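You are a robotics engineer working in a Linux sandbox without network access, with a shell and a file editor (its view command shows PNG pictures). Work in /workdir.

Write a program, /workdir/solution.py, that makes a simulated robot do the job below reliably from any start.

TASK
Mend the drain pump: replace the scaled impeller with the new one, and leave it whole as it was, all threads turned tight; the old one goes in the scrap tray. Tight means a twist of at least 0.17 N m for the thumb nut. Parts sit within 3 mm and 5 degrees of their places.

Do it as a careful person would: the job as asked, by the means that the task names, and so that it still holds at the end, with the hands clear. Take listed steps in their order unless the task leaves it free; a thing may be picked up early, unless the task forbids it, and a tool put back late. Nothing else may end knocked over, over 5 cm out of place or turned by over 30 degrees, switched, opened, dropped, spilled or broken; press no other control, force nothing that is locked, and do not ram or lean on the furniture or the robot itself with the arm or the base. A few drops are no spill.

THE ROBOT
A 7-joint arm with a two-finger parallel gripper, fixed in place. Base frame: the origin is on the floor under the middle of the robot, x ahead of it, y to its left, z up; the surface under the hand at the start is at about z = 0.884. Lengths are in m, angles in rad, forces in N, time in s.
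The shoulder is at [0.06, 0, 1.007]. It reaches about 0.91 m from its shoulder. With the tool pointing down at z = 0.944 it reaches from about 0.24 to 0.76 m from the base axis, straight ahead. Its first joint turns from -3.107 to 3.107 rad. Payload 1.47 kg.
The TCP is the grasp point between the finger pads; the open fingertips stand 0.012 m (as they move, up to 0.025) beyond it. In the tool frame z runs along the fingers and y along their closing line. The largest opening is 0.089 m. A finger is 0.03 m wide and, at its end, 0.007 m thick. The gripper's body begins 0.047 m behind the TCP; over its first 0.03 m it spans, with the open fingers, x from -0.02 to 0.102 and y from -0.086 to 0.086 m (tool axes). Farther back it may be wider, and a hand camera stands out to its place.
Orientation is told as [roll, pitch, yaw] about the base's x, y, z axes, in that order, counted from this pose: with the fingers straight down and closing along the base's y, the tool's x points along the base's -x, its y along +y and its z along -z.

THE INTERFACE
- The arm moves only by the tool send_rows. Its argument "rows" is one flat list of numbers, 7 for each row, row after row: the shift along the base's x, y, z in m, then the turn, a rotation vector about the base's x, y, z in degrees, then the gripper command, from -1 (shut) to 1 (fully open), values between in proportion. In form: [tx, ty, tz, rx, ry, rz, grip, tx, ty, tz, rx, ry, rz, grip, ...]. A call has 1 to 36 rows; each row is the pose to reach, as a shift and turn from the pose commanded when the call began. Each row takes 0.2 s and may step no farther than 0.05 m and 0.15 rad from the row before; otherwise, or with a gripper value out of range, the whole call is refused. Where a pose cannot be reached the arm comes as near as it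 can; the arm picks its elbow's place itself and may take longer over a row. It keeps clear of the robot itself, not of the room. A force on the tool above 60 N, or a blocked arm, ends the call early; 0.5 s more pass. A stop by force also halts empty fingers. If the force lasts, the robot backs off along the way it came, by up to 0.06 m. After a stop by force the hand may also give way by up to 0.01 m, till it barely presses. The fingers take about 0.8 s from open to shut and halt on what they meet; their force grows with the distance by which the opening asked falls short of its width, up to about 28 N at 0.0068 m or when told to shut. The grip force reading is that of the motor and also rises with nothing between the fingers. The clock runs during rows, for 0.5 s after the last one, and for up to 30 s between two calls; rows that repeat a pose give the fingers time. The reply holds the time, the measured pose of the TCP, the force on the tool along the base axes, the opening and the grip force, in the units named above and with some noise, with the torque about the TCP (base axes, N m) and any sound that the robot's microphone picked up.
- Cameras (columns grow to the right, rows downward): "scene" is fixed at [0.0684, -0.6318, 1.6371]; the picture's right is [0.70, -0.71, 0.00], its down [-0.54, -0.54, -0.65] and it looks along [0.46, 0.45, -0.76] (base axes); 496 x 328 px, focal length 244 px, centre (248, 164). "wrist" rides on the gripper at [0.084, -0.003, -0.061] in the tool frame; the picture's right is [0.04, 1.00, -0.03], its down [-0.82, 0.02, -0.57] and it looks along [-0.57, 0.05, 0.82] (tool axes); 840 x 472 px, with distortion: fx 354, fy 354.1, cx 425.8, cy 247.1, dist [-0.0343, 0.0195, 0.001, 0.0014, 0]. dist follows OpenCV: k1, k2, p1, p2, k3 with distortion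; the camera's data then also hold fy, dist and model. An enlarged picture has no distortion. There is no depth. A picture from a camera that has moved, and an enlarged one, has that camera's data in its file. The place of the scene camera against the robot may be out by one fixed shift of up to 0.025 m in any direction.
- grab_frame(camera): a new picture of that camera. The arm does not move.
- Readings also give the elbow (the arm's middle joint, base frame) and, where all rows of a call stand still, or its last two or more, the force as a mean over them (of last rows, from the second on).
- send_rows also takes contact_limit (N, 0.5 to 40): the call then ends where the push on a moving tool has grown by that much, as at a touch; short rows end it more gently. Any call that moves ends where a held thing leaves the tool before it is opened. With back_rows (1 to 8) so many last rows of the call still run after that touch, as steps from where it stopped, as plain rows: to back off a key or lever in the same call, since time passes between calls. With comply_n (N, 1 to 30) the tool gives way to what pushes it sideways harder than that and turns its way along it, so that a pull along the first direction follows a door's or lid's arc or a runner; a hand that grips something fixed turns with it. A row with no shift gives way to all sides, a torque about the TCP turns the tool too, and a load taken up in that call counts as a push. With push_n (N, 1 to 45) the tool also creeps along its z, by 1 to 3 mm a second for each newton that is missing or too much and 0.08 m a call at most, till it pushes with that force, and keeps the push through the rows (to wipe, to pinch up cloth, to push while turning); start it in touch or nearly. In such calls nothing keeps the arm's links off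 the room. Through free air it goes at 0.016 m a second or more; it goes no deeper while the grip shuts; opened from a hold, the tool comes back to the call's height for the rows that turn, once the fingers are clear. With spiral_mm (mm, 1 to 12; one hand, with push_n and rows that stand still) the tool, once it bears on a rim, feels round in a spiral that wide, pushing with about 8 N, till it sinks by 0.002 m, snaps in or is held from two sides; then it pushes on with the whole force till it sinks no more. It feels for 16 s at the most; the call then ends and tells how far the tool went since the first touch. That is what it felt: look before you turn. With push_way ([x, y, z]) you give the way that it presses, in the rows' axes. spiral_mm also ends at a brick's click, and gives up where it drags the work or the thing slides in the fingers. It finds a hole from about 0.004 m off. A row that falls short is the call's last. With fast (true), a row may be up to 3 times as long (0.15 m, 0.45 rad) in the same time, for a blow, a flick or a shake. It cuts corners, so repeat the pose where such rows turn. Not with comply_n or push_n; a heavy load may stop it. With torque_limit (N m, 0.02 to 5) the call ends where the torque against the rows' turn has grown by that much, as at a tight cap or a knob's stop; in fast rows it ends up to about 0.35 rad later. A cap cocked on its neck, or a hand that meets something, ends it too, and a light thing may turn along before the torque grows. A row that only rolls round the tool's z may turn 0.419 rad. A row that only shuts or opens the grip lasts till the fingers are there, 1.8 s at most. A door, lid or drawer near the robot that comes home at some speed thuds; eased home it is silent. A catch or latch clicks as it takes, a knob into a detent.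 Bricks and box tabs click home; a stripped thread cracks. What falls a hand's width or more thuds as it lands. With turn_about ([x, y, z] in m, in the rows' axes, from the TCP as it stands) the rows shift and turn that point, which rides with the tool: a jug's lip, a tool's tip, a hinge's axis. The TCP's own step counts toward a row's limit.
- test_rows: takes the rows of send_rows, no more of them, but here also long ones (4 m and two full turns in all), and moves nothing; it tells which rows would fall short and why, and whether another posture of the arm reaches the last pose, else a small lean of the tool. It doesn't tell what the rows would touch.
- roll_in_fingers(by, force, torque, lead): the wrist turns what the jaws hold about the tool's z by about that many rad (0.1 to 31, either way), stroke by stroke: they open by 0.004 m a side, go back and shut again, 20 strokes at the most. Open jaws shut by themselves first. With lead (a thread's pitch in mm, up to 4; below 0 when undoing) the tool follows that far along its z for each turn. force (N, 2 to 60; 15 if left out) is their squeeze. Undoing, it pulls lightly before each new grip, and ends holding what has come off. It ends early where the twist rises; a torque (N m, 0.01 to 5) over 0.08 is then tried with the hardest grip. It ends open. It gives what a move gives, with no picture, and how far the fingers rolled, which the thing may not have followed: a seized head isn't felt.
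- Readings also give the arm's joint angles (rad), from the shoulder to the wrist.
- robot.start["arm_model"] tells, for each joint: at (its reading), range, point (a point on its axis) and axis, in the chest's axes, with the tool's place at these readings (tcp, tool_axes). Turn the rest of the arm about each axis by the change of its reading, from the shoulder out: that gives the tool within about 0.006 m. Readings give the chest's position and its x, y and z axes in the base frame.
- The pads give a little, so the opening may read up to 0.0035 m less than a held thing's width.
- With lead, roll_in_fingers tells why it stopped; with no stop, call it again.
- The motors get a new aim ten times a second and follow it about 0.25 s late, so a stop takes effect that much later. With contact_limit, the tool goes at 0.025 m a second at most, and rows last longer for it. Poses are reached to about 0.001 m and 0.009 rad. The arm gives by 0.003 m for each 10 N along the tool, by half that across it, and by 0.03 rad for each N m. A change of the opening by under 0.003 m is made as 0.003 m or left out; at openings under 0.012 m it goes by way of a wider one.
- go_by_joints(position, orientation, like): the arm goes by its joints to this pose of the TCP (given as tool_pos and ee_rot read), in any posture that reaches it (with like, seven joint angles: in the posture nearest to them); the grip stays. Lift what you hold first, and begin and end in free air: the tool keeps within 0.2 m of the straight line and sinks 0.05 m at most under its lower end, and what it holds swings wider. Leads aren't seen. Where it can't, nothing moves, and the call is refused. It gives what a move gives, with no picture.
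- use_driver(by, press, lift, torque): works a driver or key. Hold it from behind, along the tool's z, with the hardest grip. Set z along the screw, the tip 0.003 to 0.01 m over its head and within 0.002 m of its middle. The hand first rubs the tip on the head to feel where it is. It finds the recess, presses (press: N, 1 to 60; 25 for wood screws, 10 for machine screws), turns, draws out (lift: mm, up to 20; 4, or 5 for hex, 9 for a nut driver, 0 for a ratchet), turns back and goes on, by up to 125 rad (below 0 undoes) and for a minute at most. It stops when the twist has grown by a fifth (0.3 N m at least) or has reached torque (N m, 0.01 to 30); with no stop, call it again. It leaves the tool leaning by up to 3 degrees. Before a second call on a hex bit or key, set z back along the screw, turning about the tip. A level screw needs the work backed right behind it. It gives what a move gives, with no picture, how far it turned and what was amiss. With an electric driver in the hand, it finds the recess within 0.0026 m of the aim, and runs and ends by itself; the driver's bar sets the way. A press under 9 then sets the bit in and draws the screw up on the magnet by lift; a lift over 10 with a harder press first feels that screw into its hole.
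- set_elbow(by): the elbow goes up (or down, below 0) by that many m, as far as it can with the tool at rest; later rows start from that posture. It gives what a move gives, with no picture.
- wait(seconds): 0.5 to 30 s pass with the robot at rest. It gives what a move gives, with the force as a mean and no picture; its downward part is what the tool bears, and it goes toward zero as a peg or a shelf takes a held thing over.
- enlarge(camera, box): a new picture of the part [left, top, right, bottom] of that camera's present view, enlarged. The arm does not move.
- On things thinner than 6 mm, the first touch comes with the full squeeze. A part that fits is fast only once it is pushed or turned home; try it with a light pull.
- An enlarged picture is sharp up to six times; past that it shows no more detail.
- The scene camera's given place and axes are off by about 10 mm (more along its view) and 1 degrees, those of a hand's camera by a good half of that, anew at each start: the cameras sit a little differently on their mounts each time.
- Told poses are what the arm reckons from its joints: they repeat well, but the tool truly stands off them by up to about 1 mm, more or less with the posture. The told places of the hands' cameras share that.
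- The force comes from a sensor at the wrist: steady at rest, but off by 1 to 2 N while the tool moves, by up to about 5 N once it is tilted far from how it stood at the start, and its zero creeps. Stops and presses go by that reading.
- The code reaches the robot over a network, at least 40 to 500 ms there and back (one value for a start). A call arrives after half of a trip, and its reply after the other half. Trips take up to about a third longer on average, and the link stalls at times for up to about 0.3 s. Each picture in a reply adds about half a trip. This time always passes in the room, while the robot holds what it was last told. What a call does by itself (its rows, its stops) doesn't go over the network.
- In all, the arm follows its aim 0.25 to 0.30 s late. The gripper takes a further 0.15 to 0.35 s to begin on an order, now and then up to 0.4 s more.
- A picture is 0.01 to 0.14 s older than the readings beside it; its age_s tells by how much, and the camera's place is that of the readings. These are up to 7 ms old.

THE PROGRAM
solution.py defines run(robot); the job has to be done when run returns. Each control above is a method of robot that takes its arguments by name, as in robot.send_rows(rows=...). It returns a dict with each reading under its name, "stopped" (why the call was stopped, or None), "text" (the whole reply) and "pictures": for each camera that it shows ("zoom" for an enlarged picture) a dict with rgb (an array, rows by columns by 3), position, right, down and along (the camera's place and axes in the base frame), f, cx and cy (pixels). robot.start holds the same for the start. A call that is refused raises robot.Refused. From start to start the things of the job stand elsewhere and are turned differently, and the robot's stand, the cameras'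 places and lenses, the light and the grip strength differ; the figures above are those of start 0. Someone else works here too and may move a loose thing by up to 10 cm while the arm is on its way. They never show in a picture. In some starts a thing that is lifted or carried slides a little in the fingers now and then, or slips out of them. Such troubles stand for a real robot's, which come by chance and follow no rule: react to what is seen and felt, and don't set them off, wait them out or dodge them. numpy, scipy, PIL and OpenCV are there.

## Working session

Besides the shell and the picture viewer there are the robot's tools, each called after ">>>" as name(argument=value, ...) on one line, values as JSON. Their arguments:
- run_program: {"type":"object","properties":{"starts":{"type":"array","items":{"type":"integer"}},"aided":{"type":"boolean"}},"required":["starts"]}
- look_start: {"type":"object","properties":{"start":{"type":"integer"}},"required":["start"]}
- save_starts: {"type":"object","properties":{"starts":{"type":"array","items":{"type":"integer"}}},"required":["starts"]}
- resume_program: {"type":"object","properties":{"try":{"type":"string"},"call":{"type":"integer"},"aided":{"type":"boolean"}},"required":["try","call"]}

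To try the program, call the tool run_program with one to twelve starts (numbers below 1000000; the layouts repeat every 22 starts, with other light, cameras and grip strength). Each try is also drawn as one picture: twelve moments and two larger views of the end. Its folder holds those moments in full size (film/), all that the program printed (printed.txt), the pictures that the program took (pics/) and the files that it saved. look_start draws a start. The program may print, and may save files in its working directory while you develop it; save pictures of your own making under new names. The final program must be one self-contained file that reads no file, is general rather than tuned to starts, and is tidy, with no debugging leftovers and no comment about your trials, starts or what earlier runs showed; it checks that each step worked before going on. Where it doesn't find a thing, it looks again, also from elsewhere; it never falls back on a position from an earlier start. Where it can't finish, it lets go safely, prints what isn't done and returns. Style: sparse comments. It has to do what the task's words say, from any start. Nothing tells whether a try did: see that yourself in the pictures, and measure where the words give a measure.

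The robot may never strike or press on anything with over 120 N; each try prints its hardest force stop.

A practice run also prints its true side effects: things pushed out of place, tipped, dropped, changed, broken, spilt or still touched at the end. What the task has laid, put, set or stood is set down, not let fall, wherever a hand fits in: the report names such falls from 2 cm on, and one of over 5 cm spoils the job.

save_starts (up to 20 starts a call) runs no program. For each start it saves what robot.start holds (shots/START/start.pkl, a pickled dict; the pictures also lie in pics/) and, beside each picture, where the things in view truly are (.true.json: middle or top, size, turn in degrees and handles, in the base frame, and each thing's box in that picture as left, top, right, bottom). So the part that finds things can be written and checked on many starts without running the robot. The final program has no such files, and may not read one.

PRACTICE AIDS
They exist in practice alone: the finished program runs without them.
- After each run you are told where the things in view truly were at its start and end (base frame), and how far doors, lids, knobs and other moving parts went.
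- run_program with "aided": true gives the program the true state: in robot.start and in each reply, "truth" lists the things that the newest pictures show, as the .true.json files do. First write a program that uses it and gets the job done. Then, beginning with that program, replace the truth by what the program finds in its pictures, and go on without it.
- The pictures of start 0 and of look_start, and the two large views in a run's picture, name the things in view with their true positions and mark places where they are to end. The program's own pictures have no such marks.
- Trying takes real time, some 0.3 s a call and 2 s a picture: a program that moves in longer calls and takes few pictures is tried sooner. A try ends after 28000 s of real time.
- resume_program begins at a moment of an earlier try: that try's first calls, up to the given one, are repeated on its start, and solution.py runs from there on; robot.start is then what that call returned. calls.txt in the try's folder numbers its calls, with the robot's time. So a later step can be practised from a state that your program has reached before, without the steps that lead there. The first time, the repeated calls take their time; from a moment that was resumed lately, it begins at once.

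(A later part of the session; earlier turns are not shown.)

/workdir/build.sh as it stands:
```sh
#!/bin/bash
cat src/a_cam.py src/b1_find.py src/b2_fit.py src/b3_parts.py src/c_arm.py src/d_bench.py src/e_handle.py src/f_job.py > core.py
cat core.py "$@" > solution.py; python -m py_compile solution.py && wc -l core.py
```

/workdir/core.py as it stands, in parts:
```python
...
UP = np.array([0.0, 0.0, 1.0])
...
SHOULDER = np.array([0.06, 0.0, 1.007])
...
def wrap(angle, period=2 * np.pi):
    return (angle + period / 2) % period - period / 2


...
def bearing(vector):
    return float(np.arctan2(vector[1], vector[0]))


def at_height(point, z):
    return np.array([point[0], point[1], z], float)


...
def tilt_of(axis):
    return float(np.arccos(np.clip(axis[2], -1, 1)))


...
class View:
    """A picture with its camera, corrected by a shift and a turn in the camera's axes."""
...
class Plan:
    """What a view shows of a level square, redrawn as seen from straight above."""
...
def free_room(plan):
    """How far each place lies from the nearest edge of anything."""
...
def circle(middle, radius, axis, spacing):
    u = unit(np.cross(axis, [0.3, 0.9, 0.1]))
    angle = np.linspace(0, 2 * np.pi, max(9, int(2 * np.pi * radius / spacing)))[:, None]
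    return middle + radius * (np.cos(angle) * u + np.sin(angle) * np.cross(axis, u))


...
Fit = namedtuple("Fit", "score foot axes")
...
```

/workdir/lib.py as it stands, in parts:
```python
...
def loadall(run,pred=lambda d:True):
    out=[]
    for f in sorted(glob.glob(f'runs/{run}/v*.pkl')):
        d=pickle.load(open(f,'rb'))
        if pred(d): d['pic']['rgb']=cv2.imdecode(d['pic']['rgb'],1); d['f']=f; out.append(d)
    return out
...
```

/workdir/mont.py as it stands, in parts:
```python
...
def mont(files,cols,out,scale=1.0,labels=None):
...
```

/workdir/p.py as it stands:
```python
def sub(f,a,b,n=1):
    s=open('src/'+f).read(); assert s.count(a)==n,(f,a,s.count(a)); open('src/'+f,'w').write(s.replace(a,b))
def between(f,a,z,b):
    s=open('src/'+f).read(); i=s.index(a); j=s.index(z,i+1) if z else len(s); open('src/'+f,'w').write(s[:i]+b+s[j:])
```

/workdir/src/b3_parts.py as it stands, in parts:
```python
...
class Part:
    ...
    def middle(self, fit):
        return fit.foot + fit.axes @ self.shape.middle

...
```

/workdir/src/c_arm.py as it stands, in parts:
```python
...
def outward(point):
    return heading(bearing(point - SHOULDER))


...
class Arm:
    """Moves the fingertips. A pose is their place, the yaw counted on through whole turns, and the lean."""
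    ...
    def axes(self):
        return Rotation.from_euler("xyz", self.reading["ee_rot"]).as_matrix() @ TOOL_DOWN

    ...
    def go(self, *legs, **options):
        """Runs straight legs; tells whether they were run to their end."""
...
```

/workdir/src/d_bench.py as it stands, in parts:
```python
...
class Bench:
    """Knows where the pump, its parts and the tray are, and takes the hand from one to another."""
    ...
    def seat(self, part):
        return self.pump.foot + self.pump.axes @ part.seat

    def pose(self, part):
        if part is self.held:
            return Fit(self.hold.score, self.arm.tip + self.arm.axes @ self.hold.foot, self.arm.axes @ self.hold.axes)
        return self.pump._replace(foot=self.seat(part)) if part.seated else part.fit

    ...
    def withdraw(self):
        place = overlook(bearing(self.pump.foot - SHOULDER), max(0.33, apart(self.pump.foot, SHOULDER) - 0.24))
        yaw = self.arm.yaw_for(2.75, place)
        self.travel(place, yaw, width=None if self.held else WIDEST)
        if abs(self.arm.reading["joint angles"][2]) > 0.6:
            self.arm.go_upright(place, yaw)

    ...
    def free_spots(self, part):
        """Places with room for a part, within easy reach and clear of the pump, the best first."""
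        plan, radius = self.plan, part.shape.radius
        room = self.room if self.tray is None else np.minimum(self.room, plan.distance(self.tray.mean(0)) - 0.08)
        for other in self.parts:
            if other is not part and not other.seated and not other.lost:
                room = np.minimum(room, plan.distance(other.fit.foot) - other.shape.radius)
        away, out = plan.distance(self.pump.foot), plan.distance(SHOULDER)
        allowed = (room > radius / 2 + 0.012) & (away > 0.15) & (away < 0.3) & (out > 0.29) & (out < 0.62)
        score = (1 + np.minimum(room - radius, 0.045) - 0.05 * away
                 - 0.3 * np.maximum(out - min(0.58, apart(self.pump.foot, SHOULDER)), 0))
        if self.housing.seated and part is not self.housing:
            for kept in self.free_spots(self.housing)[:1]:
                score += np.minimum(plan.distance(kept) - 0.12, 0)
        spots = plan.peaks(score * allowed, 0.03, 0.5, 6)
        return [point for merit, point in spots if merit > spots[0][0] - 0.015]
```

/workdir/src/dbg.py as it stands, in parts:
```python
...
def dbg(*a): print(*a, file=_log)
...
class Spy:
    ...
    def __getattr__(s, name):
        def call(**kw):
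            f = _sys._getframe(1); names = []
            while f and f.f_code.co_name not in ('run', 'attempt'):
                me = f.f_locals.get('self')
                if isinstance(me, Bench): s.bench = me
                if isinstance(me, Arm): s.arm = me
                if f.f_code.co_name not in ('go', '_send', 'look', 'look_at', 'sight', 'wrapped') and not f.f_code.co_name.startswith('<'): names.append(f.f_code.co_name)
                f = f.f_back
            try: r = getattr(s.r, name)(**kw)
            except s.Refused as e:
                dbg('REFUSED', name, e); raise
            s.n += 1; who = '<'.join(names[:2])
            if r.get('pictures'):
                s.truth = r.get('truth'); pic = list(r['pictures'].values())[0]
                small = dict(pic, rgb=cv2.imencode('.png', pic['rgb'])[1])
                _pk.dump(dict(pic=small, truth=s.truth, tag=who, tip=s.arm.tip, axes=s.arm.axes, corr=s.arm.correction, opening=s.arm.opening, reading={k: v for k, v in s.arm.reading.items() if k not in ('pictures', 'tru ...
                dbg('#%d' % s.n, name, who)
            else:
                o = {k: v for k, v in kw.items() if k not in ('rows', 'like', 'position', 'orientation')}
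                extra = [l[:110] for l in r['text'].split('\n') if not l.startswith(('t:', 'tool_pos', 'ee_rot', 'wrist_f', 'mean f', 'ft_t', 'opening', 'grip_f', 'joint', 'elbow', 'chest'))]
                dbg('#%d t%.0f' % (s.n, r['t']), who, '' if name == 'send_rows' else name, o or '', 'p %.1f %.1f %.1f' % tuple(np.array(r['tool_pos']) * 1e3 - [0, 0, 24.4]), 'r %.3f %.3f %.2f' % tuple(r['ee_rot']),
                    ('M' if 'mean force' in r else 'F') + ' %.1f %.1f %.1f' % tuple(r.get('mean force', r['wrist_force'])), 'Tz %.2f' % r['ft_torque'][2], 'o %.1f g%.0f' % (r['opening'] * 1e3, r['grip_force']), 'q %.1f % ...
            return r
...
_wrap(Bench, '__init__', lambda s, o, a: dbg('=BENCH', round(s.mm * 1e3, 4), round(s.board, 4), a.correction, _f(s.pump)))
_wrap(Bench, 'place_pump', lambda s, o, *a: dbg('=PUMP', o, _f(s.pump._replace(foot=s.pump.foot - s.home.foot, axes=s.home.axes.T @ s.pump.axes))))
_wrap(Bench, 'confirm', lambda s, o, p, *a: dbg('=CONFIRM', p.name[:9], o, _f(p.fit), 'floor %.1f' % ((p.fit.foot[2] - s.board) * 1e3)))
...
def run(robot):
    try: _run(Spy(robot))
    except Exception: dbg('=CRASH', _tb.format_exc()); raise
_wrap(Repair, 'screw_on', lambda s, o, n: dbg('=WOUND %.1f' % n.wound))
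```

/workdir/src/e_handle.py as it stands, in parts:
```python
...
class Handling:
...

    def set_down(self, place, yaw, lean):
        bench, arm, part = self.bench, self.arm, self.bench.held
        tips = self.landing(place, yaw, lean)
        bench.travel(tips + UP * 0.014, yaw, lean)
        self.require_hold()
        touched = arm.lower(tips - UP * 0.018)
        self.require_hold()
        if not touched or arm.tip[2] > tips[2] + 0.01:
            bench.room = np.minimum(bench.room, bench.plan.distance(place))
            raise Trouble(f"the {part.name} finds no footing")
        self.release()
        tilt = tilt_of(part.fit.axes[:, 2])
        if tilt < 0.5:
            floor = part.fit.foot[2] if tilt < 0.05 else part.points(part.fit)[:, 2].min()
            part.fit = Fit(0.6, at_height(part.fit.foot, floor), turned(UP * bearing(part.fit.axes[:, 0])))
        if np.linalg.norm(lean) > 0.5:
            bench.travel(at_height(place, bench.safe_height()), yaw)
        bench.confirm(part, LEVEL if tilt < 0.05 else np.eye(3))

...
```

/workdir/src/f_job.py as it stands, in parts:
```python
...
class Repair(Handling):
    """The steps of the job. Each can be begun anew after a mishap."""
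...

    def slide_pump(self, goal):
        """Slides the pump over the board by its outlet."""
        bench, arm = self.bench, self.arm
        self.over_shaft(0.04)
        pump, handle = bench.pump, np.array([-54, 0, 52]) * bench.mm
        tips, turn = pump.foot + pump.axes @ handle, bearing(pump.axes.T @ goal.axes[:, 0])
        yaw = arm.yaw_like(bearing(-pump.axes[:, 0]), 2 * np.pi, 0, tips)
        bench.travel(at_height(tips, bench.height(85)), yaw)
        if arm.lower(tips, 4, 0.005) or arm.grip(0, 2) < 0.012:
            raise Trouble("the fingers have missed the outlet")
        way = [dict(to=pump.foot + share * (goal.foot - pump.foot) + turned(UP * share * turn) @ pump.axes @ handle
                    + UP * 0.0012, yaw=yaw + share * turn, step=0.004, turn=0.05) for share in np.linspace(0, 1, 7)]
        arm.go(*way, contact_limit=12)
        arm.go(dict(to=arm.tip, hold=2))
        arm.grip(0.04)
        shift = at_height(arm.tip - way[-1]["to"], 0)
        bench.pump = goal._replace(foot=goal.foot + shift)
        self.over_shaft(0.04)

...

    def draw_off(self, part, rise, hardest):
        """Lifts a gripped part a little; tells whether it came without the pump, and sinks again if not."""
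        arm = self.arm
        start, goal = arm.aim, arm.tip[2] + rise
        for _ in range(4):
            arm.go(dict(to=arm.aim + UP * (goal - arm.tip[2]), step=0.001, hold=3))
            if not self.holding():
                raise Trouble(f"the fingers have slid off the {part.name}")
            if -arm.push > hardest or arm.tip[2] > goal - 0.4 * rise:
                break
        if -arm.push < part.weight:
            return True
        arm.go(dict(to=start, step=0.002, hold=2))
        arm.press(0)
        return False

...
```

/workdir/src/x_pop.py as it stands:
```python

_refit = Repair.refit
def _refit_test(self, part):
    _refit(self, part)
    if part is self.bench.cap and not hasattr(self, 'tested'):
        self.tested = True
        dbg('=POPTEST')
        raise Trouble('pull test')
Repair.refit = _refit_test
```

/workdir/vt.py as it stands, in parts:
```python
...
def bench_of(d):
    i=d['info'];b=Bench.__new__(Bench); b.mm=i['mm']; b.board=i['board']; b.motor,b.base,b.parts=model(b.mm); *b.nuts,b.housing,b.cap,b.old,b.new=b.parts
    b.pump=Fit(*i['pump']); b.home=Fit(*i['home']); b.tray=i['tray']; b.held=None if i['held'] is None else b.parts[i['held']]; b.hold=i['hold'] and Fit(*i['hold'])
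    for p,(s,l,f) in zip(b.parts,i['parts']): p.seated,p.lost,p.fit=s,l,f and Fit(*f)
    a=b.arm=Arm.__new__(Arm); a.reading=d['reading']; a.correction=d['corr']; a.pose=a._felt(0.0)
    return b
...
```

>>> run_program(starts=[39,72,44,45,46,47,48,49], aided=true)

```text
start 39: the program crashed; ended at 137 s after 63 calls; force stops 0; side effects: pump nut0 is still touched; picture: runs/014_start39/film.png
truly, at the start (base frame, m): new impeller middle [0.441, -0.252, 0.892], turned -160.0 degrees; pump housing middle [0.556, -0.24, 0.959], turned -115.0 degrees; clamp plate middle [0.58, -0.251, 0.972], turned -115.0 degrees; thumb nut middle [0.607, -0.263, 0.981], turned 122.0 degrees; thumb nut middle [0.57, -0.21, 0.981], turned -8.0 degrees; thumb nut middle [0.543, -0.269, 0.981], turned -49.0 degrees; pump scrap top [0.486, -0.447, 0.887], turned -22.0 degrees; pump motor middle [0.573, -0.248, 0.93], turned -115.0 degrees; pump parts board middle [0.561, -0.253, 0.878], turned -121.0 degrees; scrap tray middle [0.486, -0.447, 0.895], turned -22.0 degrees
truly, at the end (base frame, m): new impeller middle [0.441, -0.252, 0.892], turned -160.0 degrees; pump housing middle [0.557, -0.24, 0.959], turned -115.0 degrees; clamp plate middle [0.58, -0.251, 0.972], turned -115.0 degrees; shaft cap middle [0.573, -0.248, 0.959], turned -115.0 degrees; thumb nut middle [0.607, -0.264, 1.007], turned 136.0 degrees; thumb nut middle [0.57, -0.21, 0.981], turned -8.0 degrees; thumb nut middle [0.543, -0.269, 0.981], turned -49.0 degrees; scaled impeller middle [0.573, -0.248, 0.942], turned -115.0 degrees; pump scrap top [0.487, -0.447, 0.887], turned -22.0 degrees; pump motor middle [0.573, -0.248, 0.93], turned -115.0 degrees; pump parts board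 middle [0.561, -0.253, 0.878], turned -121.0 degrees; pump leaflet middle [0.855, -0.307, 1.006], turned -121.0 degrees; scrap tray middle [0.487, -0.447, 0.895], turned -22.0 degrees; dosing cup middle [0.615, -0.508, 0.906], turned -121.0 degrees; measuring jug middle [0.63, -0.607, 0.939], turned -16.0 degrees; lantern battery lid middle [0.869, 0.005, 0.923], turned to -0.0 degrees (shut 0.0, open 85.0)
truly, parts that move: lantern battery lid turns from 0 (shut) to 85 (open) degrees: -0 at the start, -0 to -0 on the way, -0 at the end; lantern switch turns from 0 (shut) to 60 (open) degrees: -0 at the start, -0 to -0 on the way, -0 at the end
Traceback (most recent call last):
  File "solution.py", line 1610, in run
    try: _run(Spy(robot))
         ~~~~^^^^^^^^^^^^
  File "solution.py", line 1535, in run
    repair.attempt(*left[0][1:])
    ~~~~~~~~~~~~~~^^^^^^^^^^^^^^
  File "solution.py", line 1590, in wrapped
    out = plain(self, *a, **k)
  File "solution.py", line 1204, in attempt
    return step(thing)
  File "solution.py", line 1390, in remove
    self.park()
    ~~~~~~~~~^^
  File "solution.py", line 1142, in park
    for rank, spot in enumerate(bench.free_spots(part)):
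                                ~~~~~~~~~~~~~~~~^^^^^^
  File "solution.py", line 959, in free_spots
    for kept in self.free_spots(self.housing)[:1]:
                ~~~~~~~~~~~~~~~^^^^^^^^^^^^^^
  File "solution.py", line 953, in free_spots
    room = np.minimum(room, plan.distance(other.fit.foot) - other.shape.radius)
                                          ^^^^^^^^^^^^^^
AttributeError: 'NoneType' object has no attribute 'foot'

start 72: the program crashed; ended at 182 s after 97 calls; force stops 0; side effects: pump nut0 is still touched; picture: runs/014_start72/film.png
truly, at the start (base frame, m): new impeller middle [0.434, -0.381, 0.908], turned 173.0 degrees; pump housing middle [0.479, -0.452, 0.976], turned -154.0 degrees; clamp plate middle [0.49, -0.476, 0.99], turned -154.0 degrees; thumb nut middle [0.504, -0.504, 0.999], turned -154.0 degrees; thumb nut middle [0.508, -0.437, 0.999], turned 90.0 degrees; thumb nut middle [0.449, -0.466, 0.999], turned -36.0 degrees; pump scrap top [0.328, -0.614, 0.902], turned -56.0 degrees; pump motor middle [0.487, -0.469, 0.947], turned -154.0 degrees; scrap tray middle [0.328, -0.614, 0.911], turned -56.0 degrees; pump parts board middle [0.49, -0.464, 0.894], turned -146.0 degrees
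truly, at the end (base frame, m): new impeller middle [0.327, -0.334, 0.899], turned 165.0 degrees; pump housing middle [0.455, -0.426, 0.976], turned -153.0 degrees; clamp plate middle [0.467, -0.45, 0.99], turned -153.0 degrees; shaft cap middle [0.464, -0.443, 0.977], turned -153.0 degrees; thumb nut middle [0.481, -0.477, 1.027], turned 87.0 degrees; thumb nut middle [0.485, -0.411, 0.999], turned 91.0 degrees; thumb nut middle [0.425, -0.441, 0.999], turned -35.0 degrees; scaled impeller middle [0.464, -0.443, 0.959], turned -153.0 degrees; pump scrap top [0.329, -0.614, 0.902], turned -56.0 degrees; pump motor middle [0.464, -0.443, 0.947], turned -153.0 degrees; pump parts board middle [0.49, -0.464, 0.894], turned -146.0 degrees; scrap tray middle [0.329, -0.614, 0.911], turned -56.0 degrees; pump leaflet middle [0.703, -0.642, 1.022], turned -149.0 degrees; dosing cup middle [0.43, -0.718, 0.922], turned -146.0 degrees; peg drawer middle [0.507, -0.346, 0.738], slid to 0.0 (shut 0.0, open 0.4); measuring jug middle [0.479, -0.873, 0.955], turned -72.0 degrees
truly, parts that move: peg drawer slides from 0 (shut) to 400 (open) mm: 0 at the start, 0 to 0 on the way, 0 at the end; lantern battery lid turns from 0 (shut) to 85 (open) degrees: -0 at the start, -0 to -0 on the way, -0 at the end
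Traceback (most recent call last):
  File "solution.py", line 1610, in run
    try: _run(Spy(robot))
         ~~~~^^^^^^^^^^^^
  File "solution.py", line 1535, in run
    repair.attempt(*left[0][1:])
    ~~~~~~~~~~~~~~^^^^^^^^^^^^^^
  File "solution.py", line 1590, in wrapped
    out = plain(self, *a, **k)
  File "solution.py", line 1204, in attempt
    return step(thing)
  File "solution.py", line 1390, in remove
    self.park()
    ~~~~~~~~~^^
  File "solution.py", line 1142, in park
    for rank, spot in enumerate(bench.free_spots(part)):
                                ~~~~~~~~~~~~~~~~^^^^^^
  File "solution.py", line 959, in free_spots
    for kept in self.free_spots(self.housing)[:1]:
                ~~~~~~~~~~~~~~~^^^^^^^^^^^^^^
  File "solution.py", line 953, in free_spots
    room = np.minimum(room, plan.distance(other.fit.foot) - other.shape.radius)
                                          ^^^^^^^^^^^^^^
AttributeError: 'NoneType' object has no attribute 'foot'

start 44: the program crashed; ended at 115 s after 63 calls; force stops 0; side effects: pump nut0 is still touched; picture: runs/014_start44/film.png
truly, at the start (base frame, m): new impeller middle [0.531, -0.337, 0.902], turned 22.0 degrees; pump housing middle [0.411, -0.401, 0.967], turned -128.0 degrees; clamp plate middle [0.432, -0.417, 0.981], turned -128.0 degrees; thumb nut middle [0.455, -0.435, 0.99], turned 60.0 degrees; thumb nut middle [0.431, -0.376, 0.989], turned -128.0 degrees; thumb nut middle [0.391, -0.427, 0.989], turned -128.0 degrees; pump scrap top [0.355, -0.587, 0.897], turned 45.0 degrees; pump motor middle [0.426, -0.413, 0.939], turned -128.0 degrees
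truly, at the end (base frame, m): new impeller middle [0.532, -0.337, 0.902], turned 22.0 degrees; pump housing middle [0.411, -0.401, 0.967], turned -127.0 degrees; clamp plate middle [0.432, -0.417, 0.981], turned -127.0 degrees; shaft cap middle [0.426, -0.412, 0.968], turned -127.0 degrees; thumb nut middle [0.455, -0.435, 1.015], turned 135.0 degrees; thumb nut middle [0.431, -0.376, 0.989], turned -127.0 degrees; thumb nut middle [0.392, -0.426, 0.989], turned -127.0 degrees; scaled impeller middle [0.426, -0.412, 0.951], turned -127.0 degrees; pump scrap top [0.355, -0.587, 0.897], turned 45.0 degrees; pump motor middle [0.426, -0.412, 0.939], turned -127.0 degrees; pump parts board middle [0.445, -0.419, 0.888], turned -135.0 degrees; scrap tray middle [0.355, -0.587, 0.905], turned 45.0 degrees; pump leaflet middle [0.69, -0.551, 1.017], turned -134.0 degrees; dosing cup middle [0.435, -0.679, 0.917], turned -135.0 degrees; measuring jug middle [0.467, -0.788, 0.949], turned -30.0 degrees; camping lantern middle [0.822, -0.263, 0.986], turned -119.0 degrees
truly, parts that move: lantern switch turns from 0 (shut) to 60 (open) degrees: -0 at the start, -0 to -0 on the way, -0 at the end; lantern battery lid turns from 0 (shut) to 85 (open) degrees: -0 at the start, -0 to -0 on the way, -0 at the end
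Traceback (most recent call last):
  File "solution.py", line 1610, in run
    try: _run(Spy(robot))
         ~~~~^^^^^^^^^^^^
  File "solution.py", line 1535, in run
    repair.attempt(*left[0][1:])
    ~~~~~~~~~~~~~~^^^^^^^^^^^^^^
  File "solution.py", line 1590, in wrapped
    out = plain(self, *a, **k)
  File "solution.py", line 1204, in attempt
    return step(thing)
  File "solution.py", line 1390, in remove
    self.park()
    ~~~~~~~~~^^
  File "solution.py", line 1142, in park
    for rank, spot in enumerate(bench.free_spots(part)):
                                ~~~~~~~~~~~~~~~~^^^^^^
  File "solution.py", line 959, in free_spots
    for kept in self.free_spots(self.housing)[:1]:
                ~~~~~~~~~~~~~~~^^^^^^^^^^^^^^
  File "solution.py", line 953, in free_spots
    room = np.minimum(room, plan.distance(other.fit.foot) - other.shape.radius)
                                          ^^^^^^^^^^^^^^
AttributeError: 'NoneType' object has no attribute 'foot'

start 45: the program crashed; ended at 165 s after 83 calls; force stops 0; side effects: pump nut0 is still touched; picture: runs/014_start45/film.png
truly, at the start (base frame, m): new impeller middle [0.458, -0.529, 0.892], turned 20.0 degrees; pump housing middle [0.311, -0.55, 0.957], turned -160.0 degrees; clamp plate middle [0.32, -0.575, 0.97], turned -160.0 degrees; thumb nut middle [0.33, -0.602, 0.979], turned -20.0 degrees; thumb nut middle [0.341, -0.539, 0.979], turned -160.0 degrees; thumb nut middle [0.281, -0.561, 0.979], turned -160.0 degrees; pump scrap top [0.171, -0.707, 0.887], turned 39.0 degrees; pump motor middle [0.317, -0.568, 0.929], turned -160.0 degrees; pump parts board middle [0.319, -0.589, 0.879], turned -149.0 degrees
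truly, at the end (base frame, m): new impeller middle [0.458, -0.529, 0.892], turned 20.0 degrees; pump housing middle [0.31, -0.54, 0.957], turned -162.0 degrees; clamp plate middle [0.318, -0.565, 0.97], turned -162.0 degrees; shaft cap middle [0.315, -0.557, 0.958], turned -162.0 degrees; thumb nut middle [0.326, -0.591, 1.006], turned -122.0 degrees; thumb nut middle [0.34, -0.53, 0.979], turned -162.0 degrees; thumb nut middle [0.28, -0.55, 0.979], turned -162.0 degrees; scaled impeller middle [0.315, -0.557, 0.941], turned -162.0 degrees; pump scrap top [0.171, -0.707, 0.887], turned 39.0 degrees; pump motor middle [0.315, -0.557, 0.929], turned -162.0 degrees; pump parts board middle [0.319, -0.589, 0.879], turned -149.0 degrees; scrap tray middle [0.171, -0.707, 0.895], turned 39.0 degrees; pump leaflet middle [0.527, -0.766, 1.007], turned -151.0 degrees; dosing cup middle [0.249, -0.84, 0.907], turned -149.0 degrees; measuring jug middle [0.296, -0.984, 0.939], turned -22.0 degrees
truly, parts that move: lantern battery lid turns from 0 (shut) to 85 (open) degrees: -0 at the start, -0 to -0 on the way, -0 at the end
Traceback (most recent call last):
  File "solution.py", line 1610, in run
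    try: _run(Spy(robot))
         ~~~~^^^^^^^^^^^^
  File "solution.py", line 1535, in run
    repair.attempt(*left[0][1:])
    ~~~~~~~~~~~~~~^^^^^^^^^^^^^^
  File "solution.py", line 1590, in wrapped
    out = plain(self, *a, **k)
  File "solution.py", line 1204, in attempt
    return step(thing)
  File "solution.py", line 1390, in remove
    self.park()
    ~~~~~~~~~^^
  File "solution.py", line 1142, in park
    for rank, spot in enumerate(bench.free_spots(part)):
                                ~~~~~~~~~~~~~~~~^^^^^^
  File "solution.py", line 959, in free_spots
    for kept in self.free_spots(self.housing)[:1]:
                ~~~~~~~~~~~~~~~^^^^^^^^^^^^^^
  File "solution.py", line 953, in free_spots
    room = np.minimum(room, plan.distance(other.fit.foot) - other.shape.radius)
                                          ^^^^^^^^^^^^^^
AttributeError: 'NoneType' object has no attribute 'foot'

start 46: the program crashed; ended at 161 s after 78 calls; force stops 0; side effects: pump nut0 is still touched; picture: runs/014_start46/film.png
truly, at the start (base frame, m): new impeller middle [0.436, -0.494, 0.901], turned 153.0 degrees; pump housing middle [0.274, -0.492, 0.966], turned -154.0 degrees; clamp plate middle [0.286, -0.515, 0.979], turned -154.0 degrees; thumb nut middle [0.299, -0.542, 0.988], turned -38.0 degrees; thumb nut middle [0.303, -0.478, 0.988], turned -154.0 degrees; thumb nut middle [0.245, -0.506, 0.988], turned -154.0 degrees; pump scrap top [0.153, -0.685, 0.895], turned 120.0 degrees
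truly, at the end (base frame, m): new impeller middle [0.436, -0.494, 0.901], turned 153.0 degrees; pump housing middle [0.277, -0.493, 0.966], turned -157.0 degrees; clamp plate middle [0.287, -0.517, 0.979], turned -157.0 degrees; shaft cap middle [0.284, -0.509, 0.967], turned -157.0 degrees; thumb nut middle [0.299, -0.543, 1.016], turned 150.0 degrees; thumb nut middle [0.307, -0.48, 0.988], turned -157.0 degrees; thumb nut middle [0.248, -0.505, 0.988], turned -157.0 degrees; scaled impeller middle [0.284, -0.51, 0.95], turned -157.0 degrees; pump scrap top [0.153, -0.685, 0.895], turned 120.0 degrees; pump motor middle [0.284, -0.509, 0.938], turned -157.0 degrees; pump parts board middle [0.275, -0.53, 0.887], turned -149.0 degrees; scrap tray middle [0.153, -0.685, 0.904], turned 120.0 degrees; pump leaflet middle [0.488, -0.719, 1.015], turned -148.0 degrees; dosing cup middle [0.204, -0.78, 0.915], turned -149.0 degrees; measuring jug middle [0.173, -0.884, 0.948], turned -27.0 degrees; lantern battery lid middle [0.687, -0.432, 0.932], turned to -0.0 degrees (shut 0.0, open 85.0)
truly, parts that move: lantern battery lid turns from 0 (shut) to 85 (open) degrees: -0 at the start, -0 to -0 on the way, -0 at the end; lantern switch turns from 0 (shut) to 60 (open) degrees: -0 at the start, -0 to -0 on the way, -0 at the end
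Traceback (most recent call last):
  File "solution.py", line 1610, in run
    try: _run(Spy(robot))
         ~~~~^^^^^^^^^^^^
  File "solution.py", line 1535, in run
    repair.attempt(*left[0][1:])
    ~~~~~~~~~~~~~~^^^^^^^^^^^^^^
  File "solution.py", line 1590, in wrapped
    out = plain(self, *a, **k)
  File "solution.py", line 1204, in attempt
    return step(thing)
  File "solution.py", line 1390, in remove
    self.park()
    ~~~~~~~~~^^
  File "solution.py", line 1142, in park
    for rank, spot in enumerate(bench.free_spots(part)):
                                ~~~~~~~~~~~~~~~~^^^^^^
  File "solution.py", line 959, in free_spots
    for kept in self.free_spots(self.housing)[:1]:
                ~~~~~~~~~~~~~~~^^^^^^^^^^^^^^
  File "solution.py", line 953, in free_spots
    room = np.minimum(room, plan.distance(other.fit.foot) - other.shape.radius)
                                          ^^^^^^^^^^^^^^
AttributeError: 'NoneType' object has no attribute 'foot'

start 47: the program crashed; ended at 139 s after 68 calls; force stops 0; side effects: pump nut0 is still touched; picture: runs/014_start47/film.png
truly, at the start (base frame, m): new impeller middle [0.213, 0.554, 0.902], turned 36.0 degrees; pump housing middle [0.34, 0.544, 0.966], turned -53.0 degrees; clamp plate middle [0.36, 0.559, 0.979], turned -53.0 degrees; thumb nut middle [0.383, 0.576, 0.988], turned 92.0 degrees; thumb nut middle [0.321, 0.569, 0.987], turned -53.0 degrees; thumb nut middle [0.358, 0.518, 0.987], turned -53.0 degrees; pump scrap top [0.524, 0.488, 0.896], turned 136.0 degrees; pump motor middle [0.354, 0.555, 0.939], turned -53.0 degrees; pump parts board middle [0.353, 0.576, 0.888], turned -44.0 degrees
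truly, at the end (base frame, m): new impeller middle [0.213, 0.554, 0.902], turned 36.0 degrees; pump housing middle [0.331, 0.529, 0.966], turned -53.0 degrees; clamp plate middle [0.351, 0.544, 0.979], turned -53.0 degrees; shaft cap middle [0.345, 0.54, 0.967], turned -53.0 degrees; thumb nut middle [0.374, 0.562, 1.014], turned 168.0 degrees; thumb nut middle [0.312, 0.554, 0.987], turned -53.0 degrees; thumb nut middle [0.35, 0.504, 0.987], turned -53.0 degrees; scaled impeller middle [0.345, 0.54, 0.95], turned -53.0 degrees; pump scrap top [0.524, 0.488, 0.896], turned 136.0 degrees; pump motor middle [0.345, 0.54, 0.939], turned -53.0 degrees; pump parts board middle [0.353, 0.576, 0.888], turned -44.0 degrees; scrap tray middle [0.524, 0.488, 0.905], turned 136.0 degrees; dosing cup middle [0.613, 0.573, 0.916], turned -44.0 degrees; pump leaflet middle [0.477, 0.828, 1.016], turned -44.0 degrees; lantern switch middle [0.154, 0.846, 0.897], turned to -0.0 degrees (shut 0.0, open 60.0); lantern battery lid middle [0.17, 0.89, 0.933], turned to -0.0 degrees (shut 0.0, open 85.0)
truly, parts that move: lantern switch turns from 0 (shut) to 60 (open) degrees: -0 at the start, -0 to -0 on the way, -0 at the end; lantern battery lid turns from 0 (shut) to 85 (open) degrees: -0 at the start, -0 to -0 on the way, -0 at the end
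Traceback (most recent call last):
  File "solution.py", line 1610, in run
    try: _run(Spy(robot))
         ~~~~^^^^^^^^^^^^
  File "solution.py", line 1535, in run
    repair.attempt(*left[0][1:])
    ~~~~~~~~~~~~~~^^^^^^^^^^^^^^
  File "solution.py", line 1590, in wrapped
    out = plain(self, *a, **k)
  File "solution.py", line 1204, in attempt
    return step(thing)
  File "solution.py", line 1390, in remove
    self.park()
    ~~~~~~~~~^^
  File "solution.py", line 1142, in park
    for rank, spot in enumerate(bench.free_spots(part)):
                                ~~~~~~~~~~~~~~~~^^^^^^
  File "solution.py", line 959, in free_spots
    for kept in self.free_spots(self.housing)[:1]:
                ~~~~~~~~~~~~~~~^^^^^^^^^^^^^^
  File "solution.py", line 953, in free_spots
    room = np.minimum(room, plan.distance(other.fit.foot) - other.shape.radius)
                                          ^^^^^^^^^^^^^^
AttributeError: 'NoneType' object has no attribute 'foot'

start 48: the program crashed; ended at 126 s after 68 calls; force stops 0; side effects: pump nut0 is still touched; picture: runs/014_start48/film.png
truly, at the start (base frame, m): new impeller middle [0.583, -0.258, 0.889], turned -177.0 degrees; pump housing middle [0.483, -0.355, 0.953], turned -135.0 degrees; clamp plate middle [0.501, -0.373, 0.966], turned -135.0 degrees; thumb nut middle [0.521, -0.393, 0.974], turned -135.0 degrees; thumb nut middle [0.505, -0.332, 0.975], turned -5.0 degrees; thumb nut middle [0.461, -0.377, 0.975], turned -80.0 degrees; pump scrap top [0.382, -0.539, 0.883], turned -43.0 degrees; pump motor middle [0.496, -0.368, 0.926], turned -135.0 degrees; pump parts board middle [0.48, -0.37, 0.875], turned -132.0 degrees; scrap tray middle [0.382, -0.539, 0.892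], turned -43.0 degrees
truly, at the end (base frame, m): new impeller middle [0.583, -0.259, 0.889], turned -177.0 degrees; pump housing middle [0.483, -0.355, 0.953], turned -135.0 degrees; clamp plate middle [0.501, -0.373, 0.966], turned -135.0 degrees; shaft cap middle [0.496, -0.368, 0.954], turned -135.0 degrees; thumb nut middle [0.521, -0.393, 1.001], turned 177.0 degrees; thumb nut middle [0.505, -0.333, 0.975], turned -5.0 degrees; thumb nut middle [0.461, -0.377, 0.975], turned -80.0 degrees; scaled impeller middle [0.496, -0.368, 0.937], turned -135.0 degrees; pump scrap top [0.382, -0.539, 0.883], turned -43.0 degrees; pump motor middle [0.496, -0.368, 0.926], turned -135.0 degrees; pump parts board middle [0.48, -0.37, 0.875], turned -132.0 degrees; pump leaflet middle [0.732, -0.469, 1.004], turned -132.0 degrees; scrap tray middle [0.382, -0.539, 0.892], turned -43.0 degrees; dosing cup middle [0.484, -0.631, 0.904], turned -132.0 degrees; measuring jug middle [0.582, -0.739, 0.936], turned -81.0 degrees; lantern battery lid middle [0.814, -0.169, 0.921], turned to -0.0 degrees (shut 0.0, open 85.0)
truly, parts that move: lantern battery lid turns from 0 (shut) to 85 (open) degrees: -0 at the start, -0 to -0 on the way, -0 at the end; lantern switch turns from 0 (shut) to 60 (open) degrees: -0 at the start, -0 to -0 on the way, -0 at the end
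Traceback (most recent call last):
  File "solution.py", line 1610, in run
    try: _run(Spy(robot))
         ~~~~^^^^^^^^^^^^
  File "solution.py", line 1535, in run
    repair.attempt(*left[0][1:])
    ~~~~~~~~~~~~~~^^^^^^^^^^^^^^
  File "solution.py", line 1590, in wrapped
    out = plain(self, *a, **k)
  File "solution.py", line 1204, in attempt
    return step(thing)
  File "solution.py", line 1390, in remove
    self.park()
    ~~~~~~~~~^^
  File "solution.py", line 1142, in park
    for rank, spot in enumerate(bench.free_spots(part)):
                                ~~~~~~~~~~~~~~~~^^^^^^
  File "solution.py", line 959, in free_spots
    for kept in self.free_spots(self.housing)[:1]:
                ~~~~~~~~~~~~~~~^^^^^^^^^^^^^^
  File "solution.py", line 953, in free_spots
    room = np.minimum(room, plan.distance(other.fit.foot) - other.shape.radius)
                                          ^^^^^^^^^^^^^^
AttributeError: 'NoneType' object has no attribute 'foot'

start 49: the program crashed; ended at 145 s after 75 calls; force stops 0; side effects: pump nut0 is still touched; picture: runs/014_start49/film.png
truly, at the start (base frame, m): new impeller middle [0.493, -0.498, 0.907], turned 94.0 degrees; pump housing middle [0.348, -0.519, 0.971], turned -144.0 degrees; clamp plate middle [0.363, -0.54, 0.984], turned -144.0 degrees; thumb nut middle [0.38, -0.563, 0.993], turned -144.0 degrees; thumb nut middle [0.374, -0.5, 0.993], turned -144.0 degrees; thumb nut middle [0.323, -0.537, 0.994], turned 76.0 degrees; pump scrap top [0.235, -0.688, 0.901], turned 37.0 degrees; pump motor middle [0.359, -0.534, 0.944], turned -144.0 degrees; pump parts board middle [0.37, -0.534, 0.893], turned -149.0 degrees; rechargeable battery middle [0.649, -0.329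, 0.9], turned -158.0 degrees; rechargeable battery middle [0.678, -0.317, 0.9], turned -158.0 degrees; battery tray middle [0.693, -0.311, 0.897], turned -158.0 degrees; rechargeable battery middle [0.708, -0.305, 0.9], turned -158.0 degrees; rechargeable battery middle [0.738, -0.293, 0.9], turned -158.0 degrees
truly, at the end (base frame, m): new impeller middle [0.493, -0.498, 0.907], turned 94.0 degrees; pump housing middle [0.348, -0.519, 0.971], turned -144.0 degrees; clamp plate middle [0.363, -0.54, 0.985], turned -144.0 degrees; shaft cap middle [0.359, -0.534, 0.972], turned -144.0 degrees; thumb nut middle [0.379, -0.562, 1.019], turned 157.0 degrees; thumb nut middle [0.374, -0.5, 0.993], turned -143.0 degrees; thumb nut middle [0.323, -0.538, 0.994], turned 76.0 degrees; pump scrap top [0.235, -0.688, 0.901], turned 37.0 degrees; pump motor middle [0.359, -0.534, 0.944], turned -144.0 degrees; pump parts board middle [0.37, -0.534, 0.893], turned -149.0 degrees; scrap tray middle [0.235, -0.688, 0.91], turned 37.0 degrees; dosing cup middle [0.299, -0.784, 0.921], turned -149.0 degrees; pump leaflet middle [0.579, -0.739, 1.021], turned -154.0 degrees; rechargeable battery middle [0.649, -0.329, 0.9], turned -158.0 degrees; measuring jug middle [0.334, -0.928, 0.954], turned -47.0 degrees; rechargeable battery middle [0.678, -0.317, 0.9], turned -158.0 degrees
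truly, parts that move: lantern battery lid turns from 0 (shut) to 85 (open) degrees: -0 at the start, -0 to -0 on the way, -0 at the end
Traceback (most recent call last):
  File "solution.py", line 1610, in run
    try: _run(Spy(robot))
         ~~~~^^^^^^^^^^^^
  File "solution.py", line 1535, in run
    repair.attempt(*left[0][1:])
    ~~~~~~~~~~~~~~^^^^^^^^^^^^^^
  File "solution.py", line 1590, in wrapped
    out = plain(self, *a, **k)
  File "solution.py", line 1204, in attempt
    return step(thing)
  File "solution.py", line 1390, in remove
    self.park()
    ~~~~~~~~~^^
  File "solution.py", line 1142, in park
    for rank, spot in enumerate(bench.free_spots(part)):
                                ~~~~~~~~~~~~~~~~^^^^^^
  File "solution.py", line 959, in free_spots
    for kept in self.free_spots(self.housing)[:1]:
                ~~~~~~~~~~~~~~~^^^^^^^^^^^^^^
  File "solution.py", line 953, in free_spots
    room = np.minimum(room, plan.distance(other.fit.foot) - other.shape.radius)
                                          ^^^^^^^^^^^^^^
AttributeError: 'NoneType' object has no attribute 'foot'
```

```bash
cd /workdir && cat > p1.py <<'E'
from p import *
sub('d_bench.py','''            if other is not part and not other.seated and not other.lost:''','''            if other not in (part, self.held) and not other.seated and not other.lost:''')
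sub('dbg.py',"dbg('=CRASH', _tb.format_exc()); raise","dbg('=CRASH', _tb.format_exc()); print('CRASH')")
E
python p1.py; ./build.sh src/dbg.py src/x_pop.py; cat > fuzz.py <<'E'
"""Dry run of the control flow on a fake robot with random mishaps; finds Python errors and refused rows."""
import sys, io, contextlib, traceback, collections, core
from vt import *
from scipy.spatial.transform import Rotation as Ro
D=[d for d in loadall('014_start39',lambda d:d['tag']=='survey')][0]
def who():
    f=sys._getframe(1); out=[]
    while f: out.append(f.f_code.co_name); f=f.f_back
    return out
class Fake:
    class Refused(Exception): pass
    def __init__(s,rng,p):
        s.rng,s.p=rng,p; r=D['reading']; s.pos=np.array(r['tool_pos']); s.R=Ro.from_euler('xyz',r['ee_rot']); s.roll=r['joint angles'][6]; s.open=.089; s.n=0; s.rep=None; s.tz=0;s.fz=0
        s.start=dict(s.read(),pictures=dict(wrist=D['pic']))
    def bad(s,k=1): return s.rng.random()<s.p*k
    def read(s,stop=None): return {'tool_pos':s.pos.copy(),'ee_rot':s.R.as_euler('xyz'),'wrist_force':[0,0,s.fz],'ft_torque':[0,0,s.tz],'opening':s.open,'joint angles':[0,0,0,0,0,0,s.roll],'stopped':stop,'text':''}
    def send_rows(s,rows,**o):
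        s.n+=1; rows=np.array(rows).reshape(-1,7); assert 1<=len(rows)<=36 and np.isfinite(rows).all(); w=who()
        k=3 if o.get('fast') else 1; p0,R0=s.pos,s.R; stop='stop' if s.bad(.1) else None
        for r in rows[:s.rng.integers(len(rows))+1 if stop else None]:
            p=p0+r[:3]; R=Ro.from_rotvec(r[3:6],degrees=True)*R0; dr=(R*s.R.inv()).as_rotvec()
            assert np.linalg.norm(p-s.pos)<=.05*k and np.linalg.norm(dr)<=.15*k,('row too long',np.linalg.norm(p-s.pos),np.linalg.norm(dr))
            s.roll+=-dr[2]+wrap(bearing(p-SHOULDER)-bearing(s.pos-SHOULDER)); s.pos,s.R=p,R
        if abs(s.roll)>3.05: ROLLS[' '.join(x for x in w[3:7] if x[0]!='<')]+=1
        s.open=(r[6]+1)/2*.089; g=s.rep.gripped if s.rep else 0
        if 'slide_pump' in w: g=.017
        if s.open<g and not s.bad(.3): s.open=g
        s.fz=0; s.tz=0
        if 'draw_off' in w and 'press' not in w and (s.bad(3) != ('screw_on' in w and 'unscrew' not in w)): s.fz=-5
        if 'wrench' in w and 'tighten' in w and abs(dr[2])>.01 and 'travel' not in w: s.tz=s.rng.random()*.5
        return s.read(stop)
    def go_by_joints(s,position,orientation,like): s.pos=np.array(position); s.R=Ro.from_euler('xyz',orientation); s.roll=like[6]; return s.read()
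    def grab_frame(s,camera): return dict(pictures=dict(wrist=D['pic']))
    def enlarge(s,camera,box):
        assert 0<=box[0]<box[2]<=840 and 0<=box[1]<box[3]<=472,box
        a=s.rep.arm if s.rep else None
        if a is None: return dict(pictures=dict(zoom=D['pic']))
        r,d,l=(a.axes@a.camera_axes).T
        return dict(pictures=dict(zoom=dict(D['pic'],position=a.tip+a.axes@a.camera_place,right=r,down=d,along=l)))
ROLLS=collections.Counter()
class FS(Sight):
    def __init__(s,view,middle,covers=()): s.view=view; s.hidden=np.zeros((472,840),np.uint8); s.pixel=.0003
    def search(s,shape,feet,axes,width=0): return Fit(R.rng.random()*(1 if R.tumble else 0)+1-tilt_of(axes[:,2]),feet.mean(0),axes)
def frefine(sights,shape,fit,shifts,turns=()):
    w=who(); b=R.rep and R.rep.bench; R.tumble=R.bad(5)
    if 'place_pump' in w: fit=b.pump
    if 'inspect' in w and not R.bad(2): fit=b.pose(b.held)
    if 'confirm' in w: fit=sys._getframe(1).f_locals['fit']
    return fit._replace(score=.1 if R.bad() else .65)
core.Sight=FS; core.refine=frefine
b0=bench_of(D); shift=np.zeros(3)
core.find_pump=lambda arm:np.array([b0.seat(n)+UP*26.3*b0.mm for n in b0.nuts])+shift
plan=Plan(View(D['pic'],D['corr']),b0.pump.foot,0.36,0.006); room=free_room(Plan(plan.view,b0.pump.foot,0.36,0.002))[::3,::3]
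def fsurvey(s): s.withdraw(); s.plan,s.room,s.tray=plan,room,b0.tray
Bench.survey=fsurvey
Bench.leads=lambda s,part,view:[at_height(part.middle(part.fit) if part.fit else s.pump.foot+[-.1,0,0],s.board+part.shape.middle[2])+at_height(R.rng.normal(size=3)*.01,0)]
core.find_tray=lambda v,b:None if R.bad() else b0.tray
def flower(s,place,limit=2,step=.002):
    w=who()[1]; up={'set_down':.018,'insert':.002}.get(w,0)
    if R.bad(2): up+=R.rng.random()*.02
    s.go(dict(to=place+UP*up,step=step,hold=1),contact_limit=limit); return up>0
Arm.lower=flower
init=Repair.__init__
def finit(s,b): init(s,b); R.rep=s
Repair.__init__=finit
res=collections.Counter(); errs={}
for seed in range(int(sys.argv[1])):
    R=Fake(np.random.default_rng(seed),[0,.01,.03,.06][seed%4]); R.tumble=False; shift=outward(b0.pump.foot)*R.rng.random()*.08
    out=io.StringIO()
    try:
        with contextlib.redirect_stdout(out): core.run(R)
        last=[l for l in out.getvalue().split('\n') if l and not l.startswith('Trying')]
        res[(R.p,last[0].split('. Not')[0])]+=1
        if seed==0: print(R.n,'calls',out.getvalue()[:600])
    except Exception as e: errs[traceback.format_exc().split('\n')[-2][:40]]=''.join(traceback.format_tb(e.__traceback__)[-5:])+repr(e)
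for k in sorted(res): print(k,res[k])
print(ROLLS.most_common(5))
for e in errs.values(): print(e)
E
time python fuzz.py 16
cat > t_room.py <<'E'
from vt import *
ims=[]
for st in (39,72,44,45,46,47,48,49):
    d=loadall(f'014_start{st}',lambda d:d['tag']=='survey')[-1];b=bench_of(d)
    v=View(d['pic'],d['corr']);b.plan=Plan(v,b.pump.foot,0.36,0.002);b.room=free_room(b.plan)
    im=b.plan.rgb[...,::-1].astype(np.uint8).copy();im[b.room==0]//=2;im[b.room==0,0]=255
    for part in b.parts[:5]:
        S=b.free_spots(part)
        if not S: print(st,'none',part.name); continue
        part.seated=False;part.fit=Fit(1,S[0],np.eye(3))
        cv2.circle(im,tuple(((S[0]-b.plan.corner)[:2]/.002).astype(int).tolist()),int(part.shape.radius/.002),(0,0,255),2)
    ims.append(im[::-1])
mont(ims,4,'view/a.png',1)
E
python t_room.py
```

```text
1545 core.py
206 calls Trying again: the scrap tray is not to be seen
Trying again: the scrap tray is not to be seen
Trying again: the scrap tray is not to be seen
Trying again: the scrap tray is not to be seen
Trying again: the scrap tray is not to be seen
Trying again: the scrap tray is not to be seen
Trying again: the scrap tray is not to be seen
Giving up: the scrap tray is not to be seen. Not done: put the scaled impeller in the scrap tray; fit the new impeller; fit the shaft cap; fit the housing with its clamp plate; screw on the thumb nut; screw on the thumb nut; screw on the thumb nut; turn the thumb nuts ti
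(0, 'Giving up: the scrap tray is not to be seen') 4
(0.01, 'Giving up: the scrap tray is not to be seen') 4
(0.03, 'Giving up: the scrap tray is not to be seen') 4
(0.06, 'Giving up: the scrap tray is not to be seen') 4
[]
real	0m9.642s
user	0m9.494s
sys	0m0.179s
```

View /workdir/view/a.png

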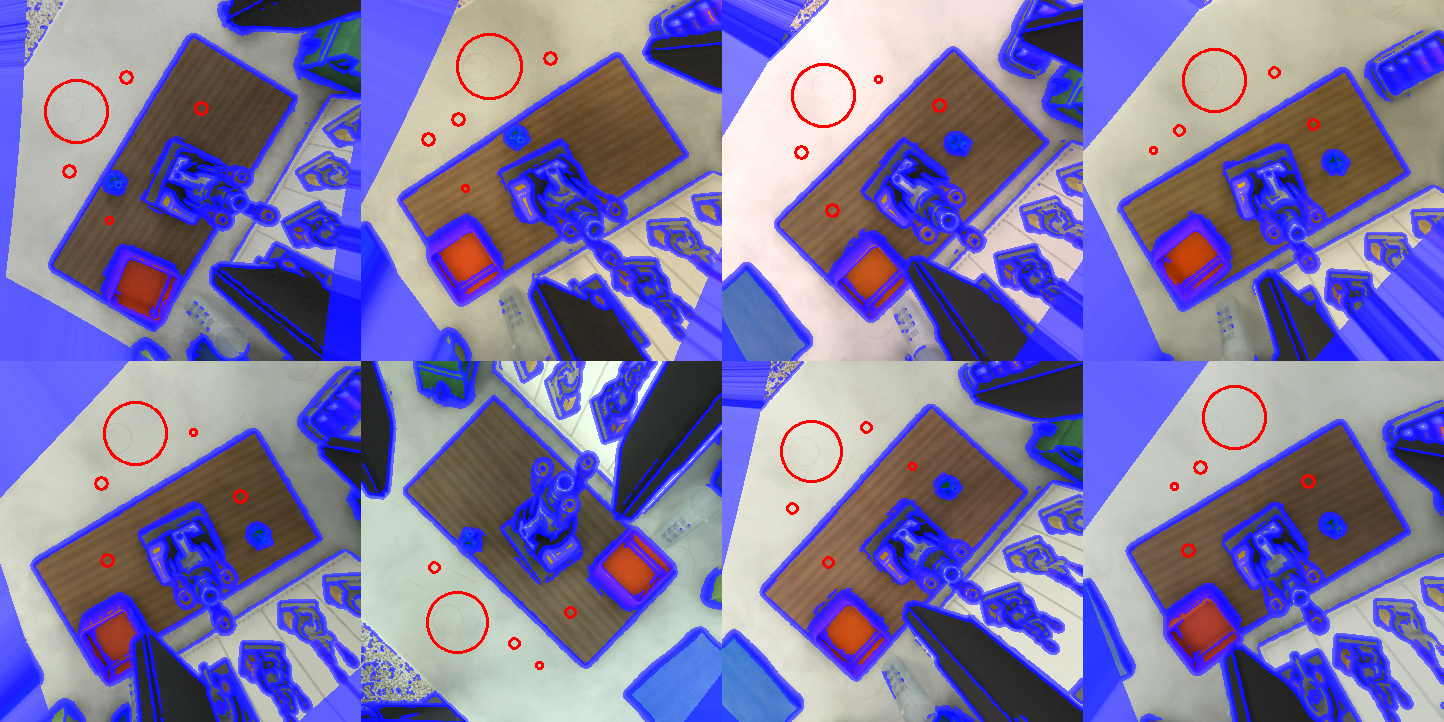

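```bash
cd /workdir && sed -i "s/lambda d:d\['tag'\]=='survey')\]\[0\]/lambda d:d['tag']=='survey')][-1]/; s/\[:600\]/[:200]/" fuzz.py && time python fuzz.py 60
```

```text
396 calls The pump is mended.

(0, 'The pump is mended.') 15
(0.01, 'The pump is mended.') 15
(0.03, 'The pump is mended.') 15
(0.06, 'Giving up: the fingers do not get round the thumb nut') 1
(0.06, 'The pump is mended.') 14
[('go spin screw_on attempt', 65), ('spin screw_on attempt run', 53), ('go travel insert start_nut', 16), ('go line_up insert start_nut', 15), ('go flower insert start_nut', 15)]
real	1m25.233s
user	1m25.010s
sys	0m0.099s
```

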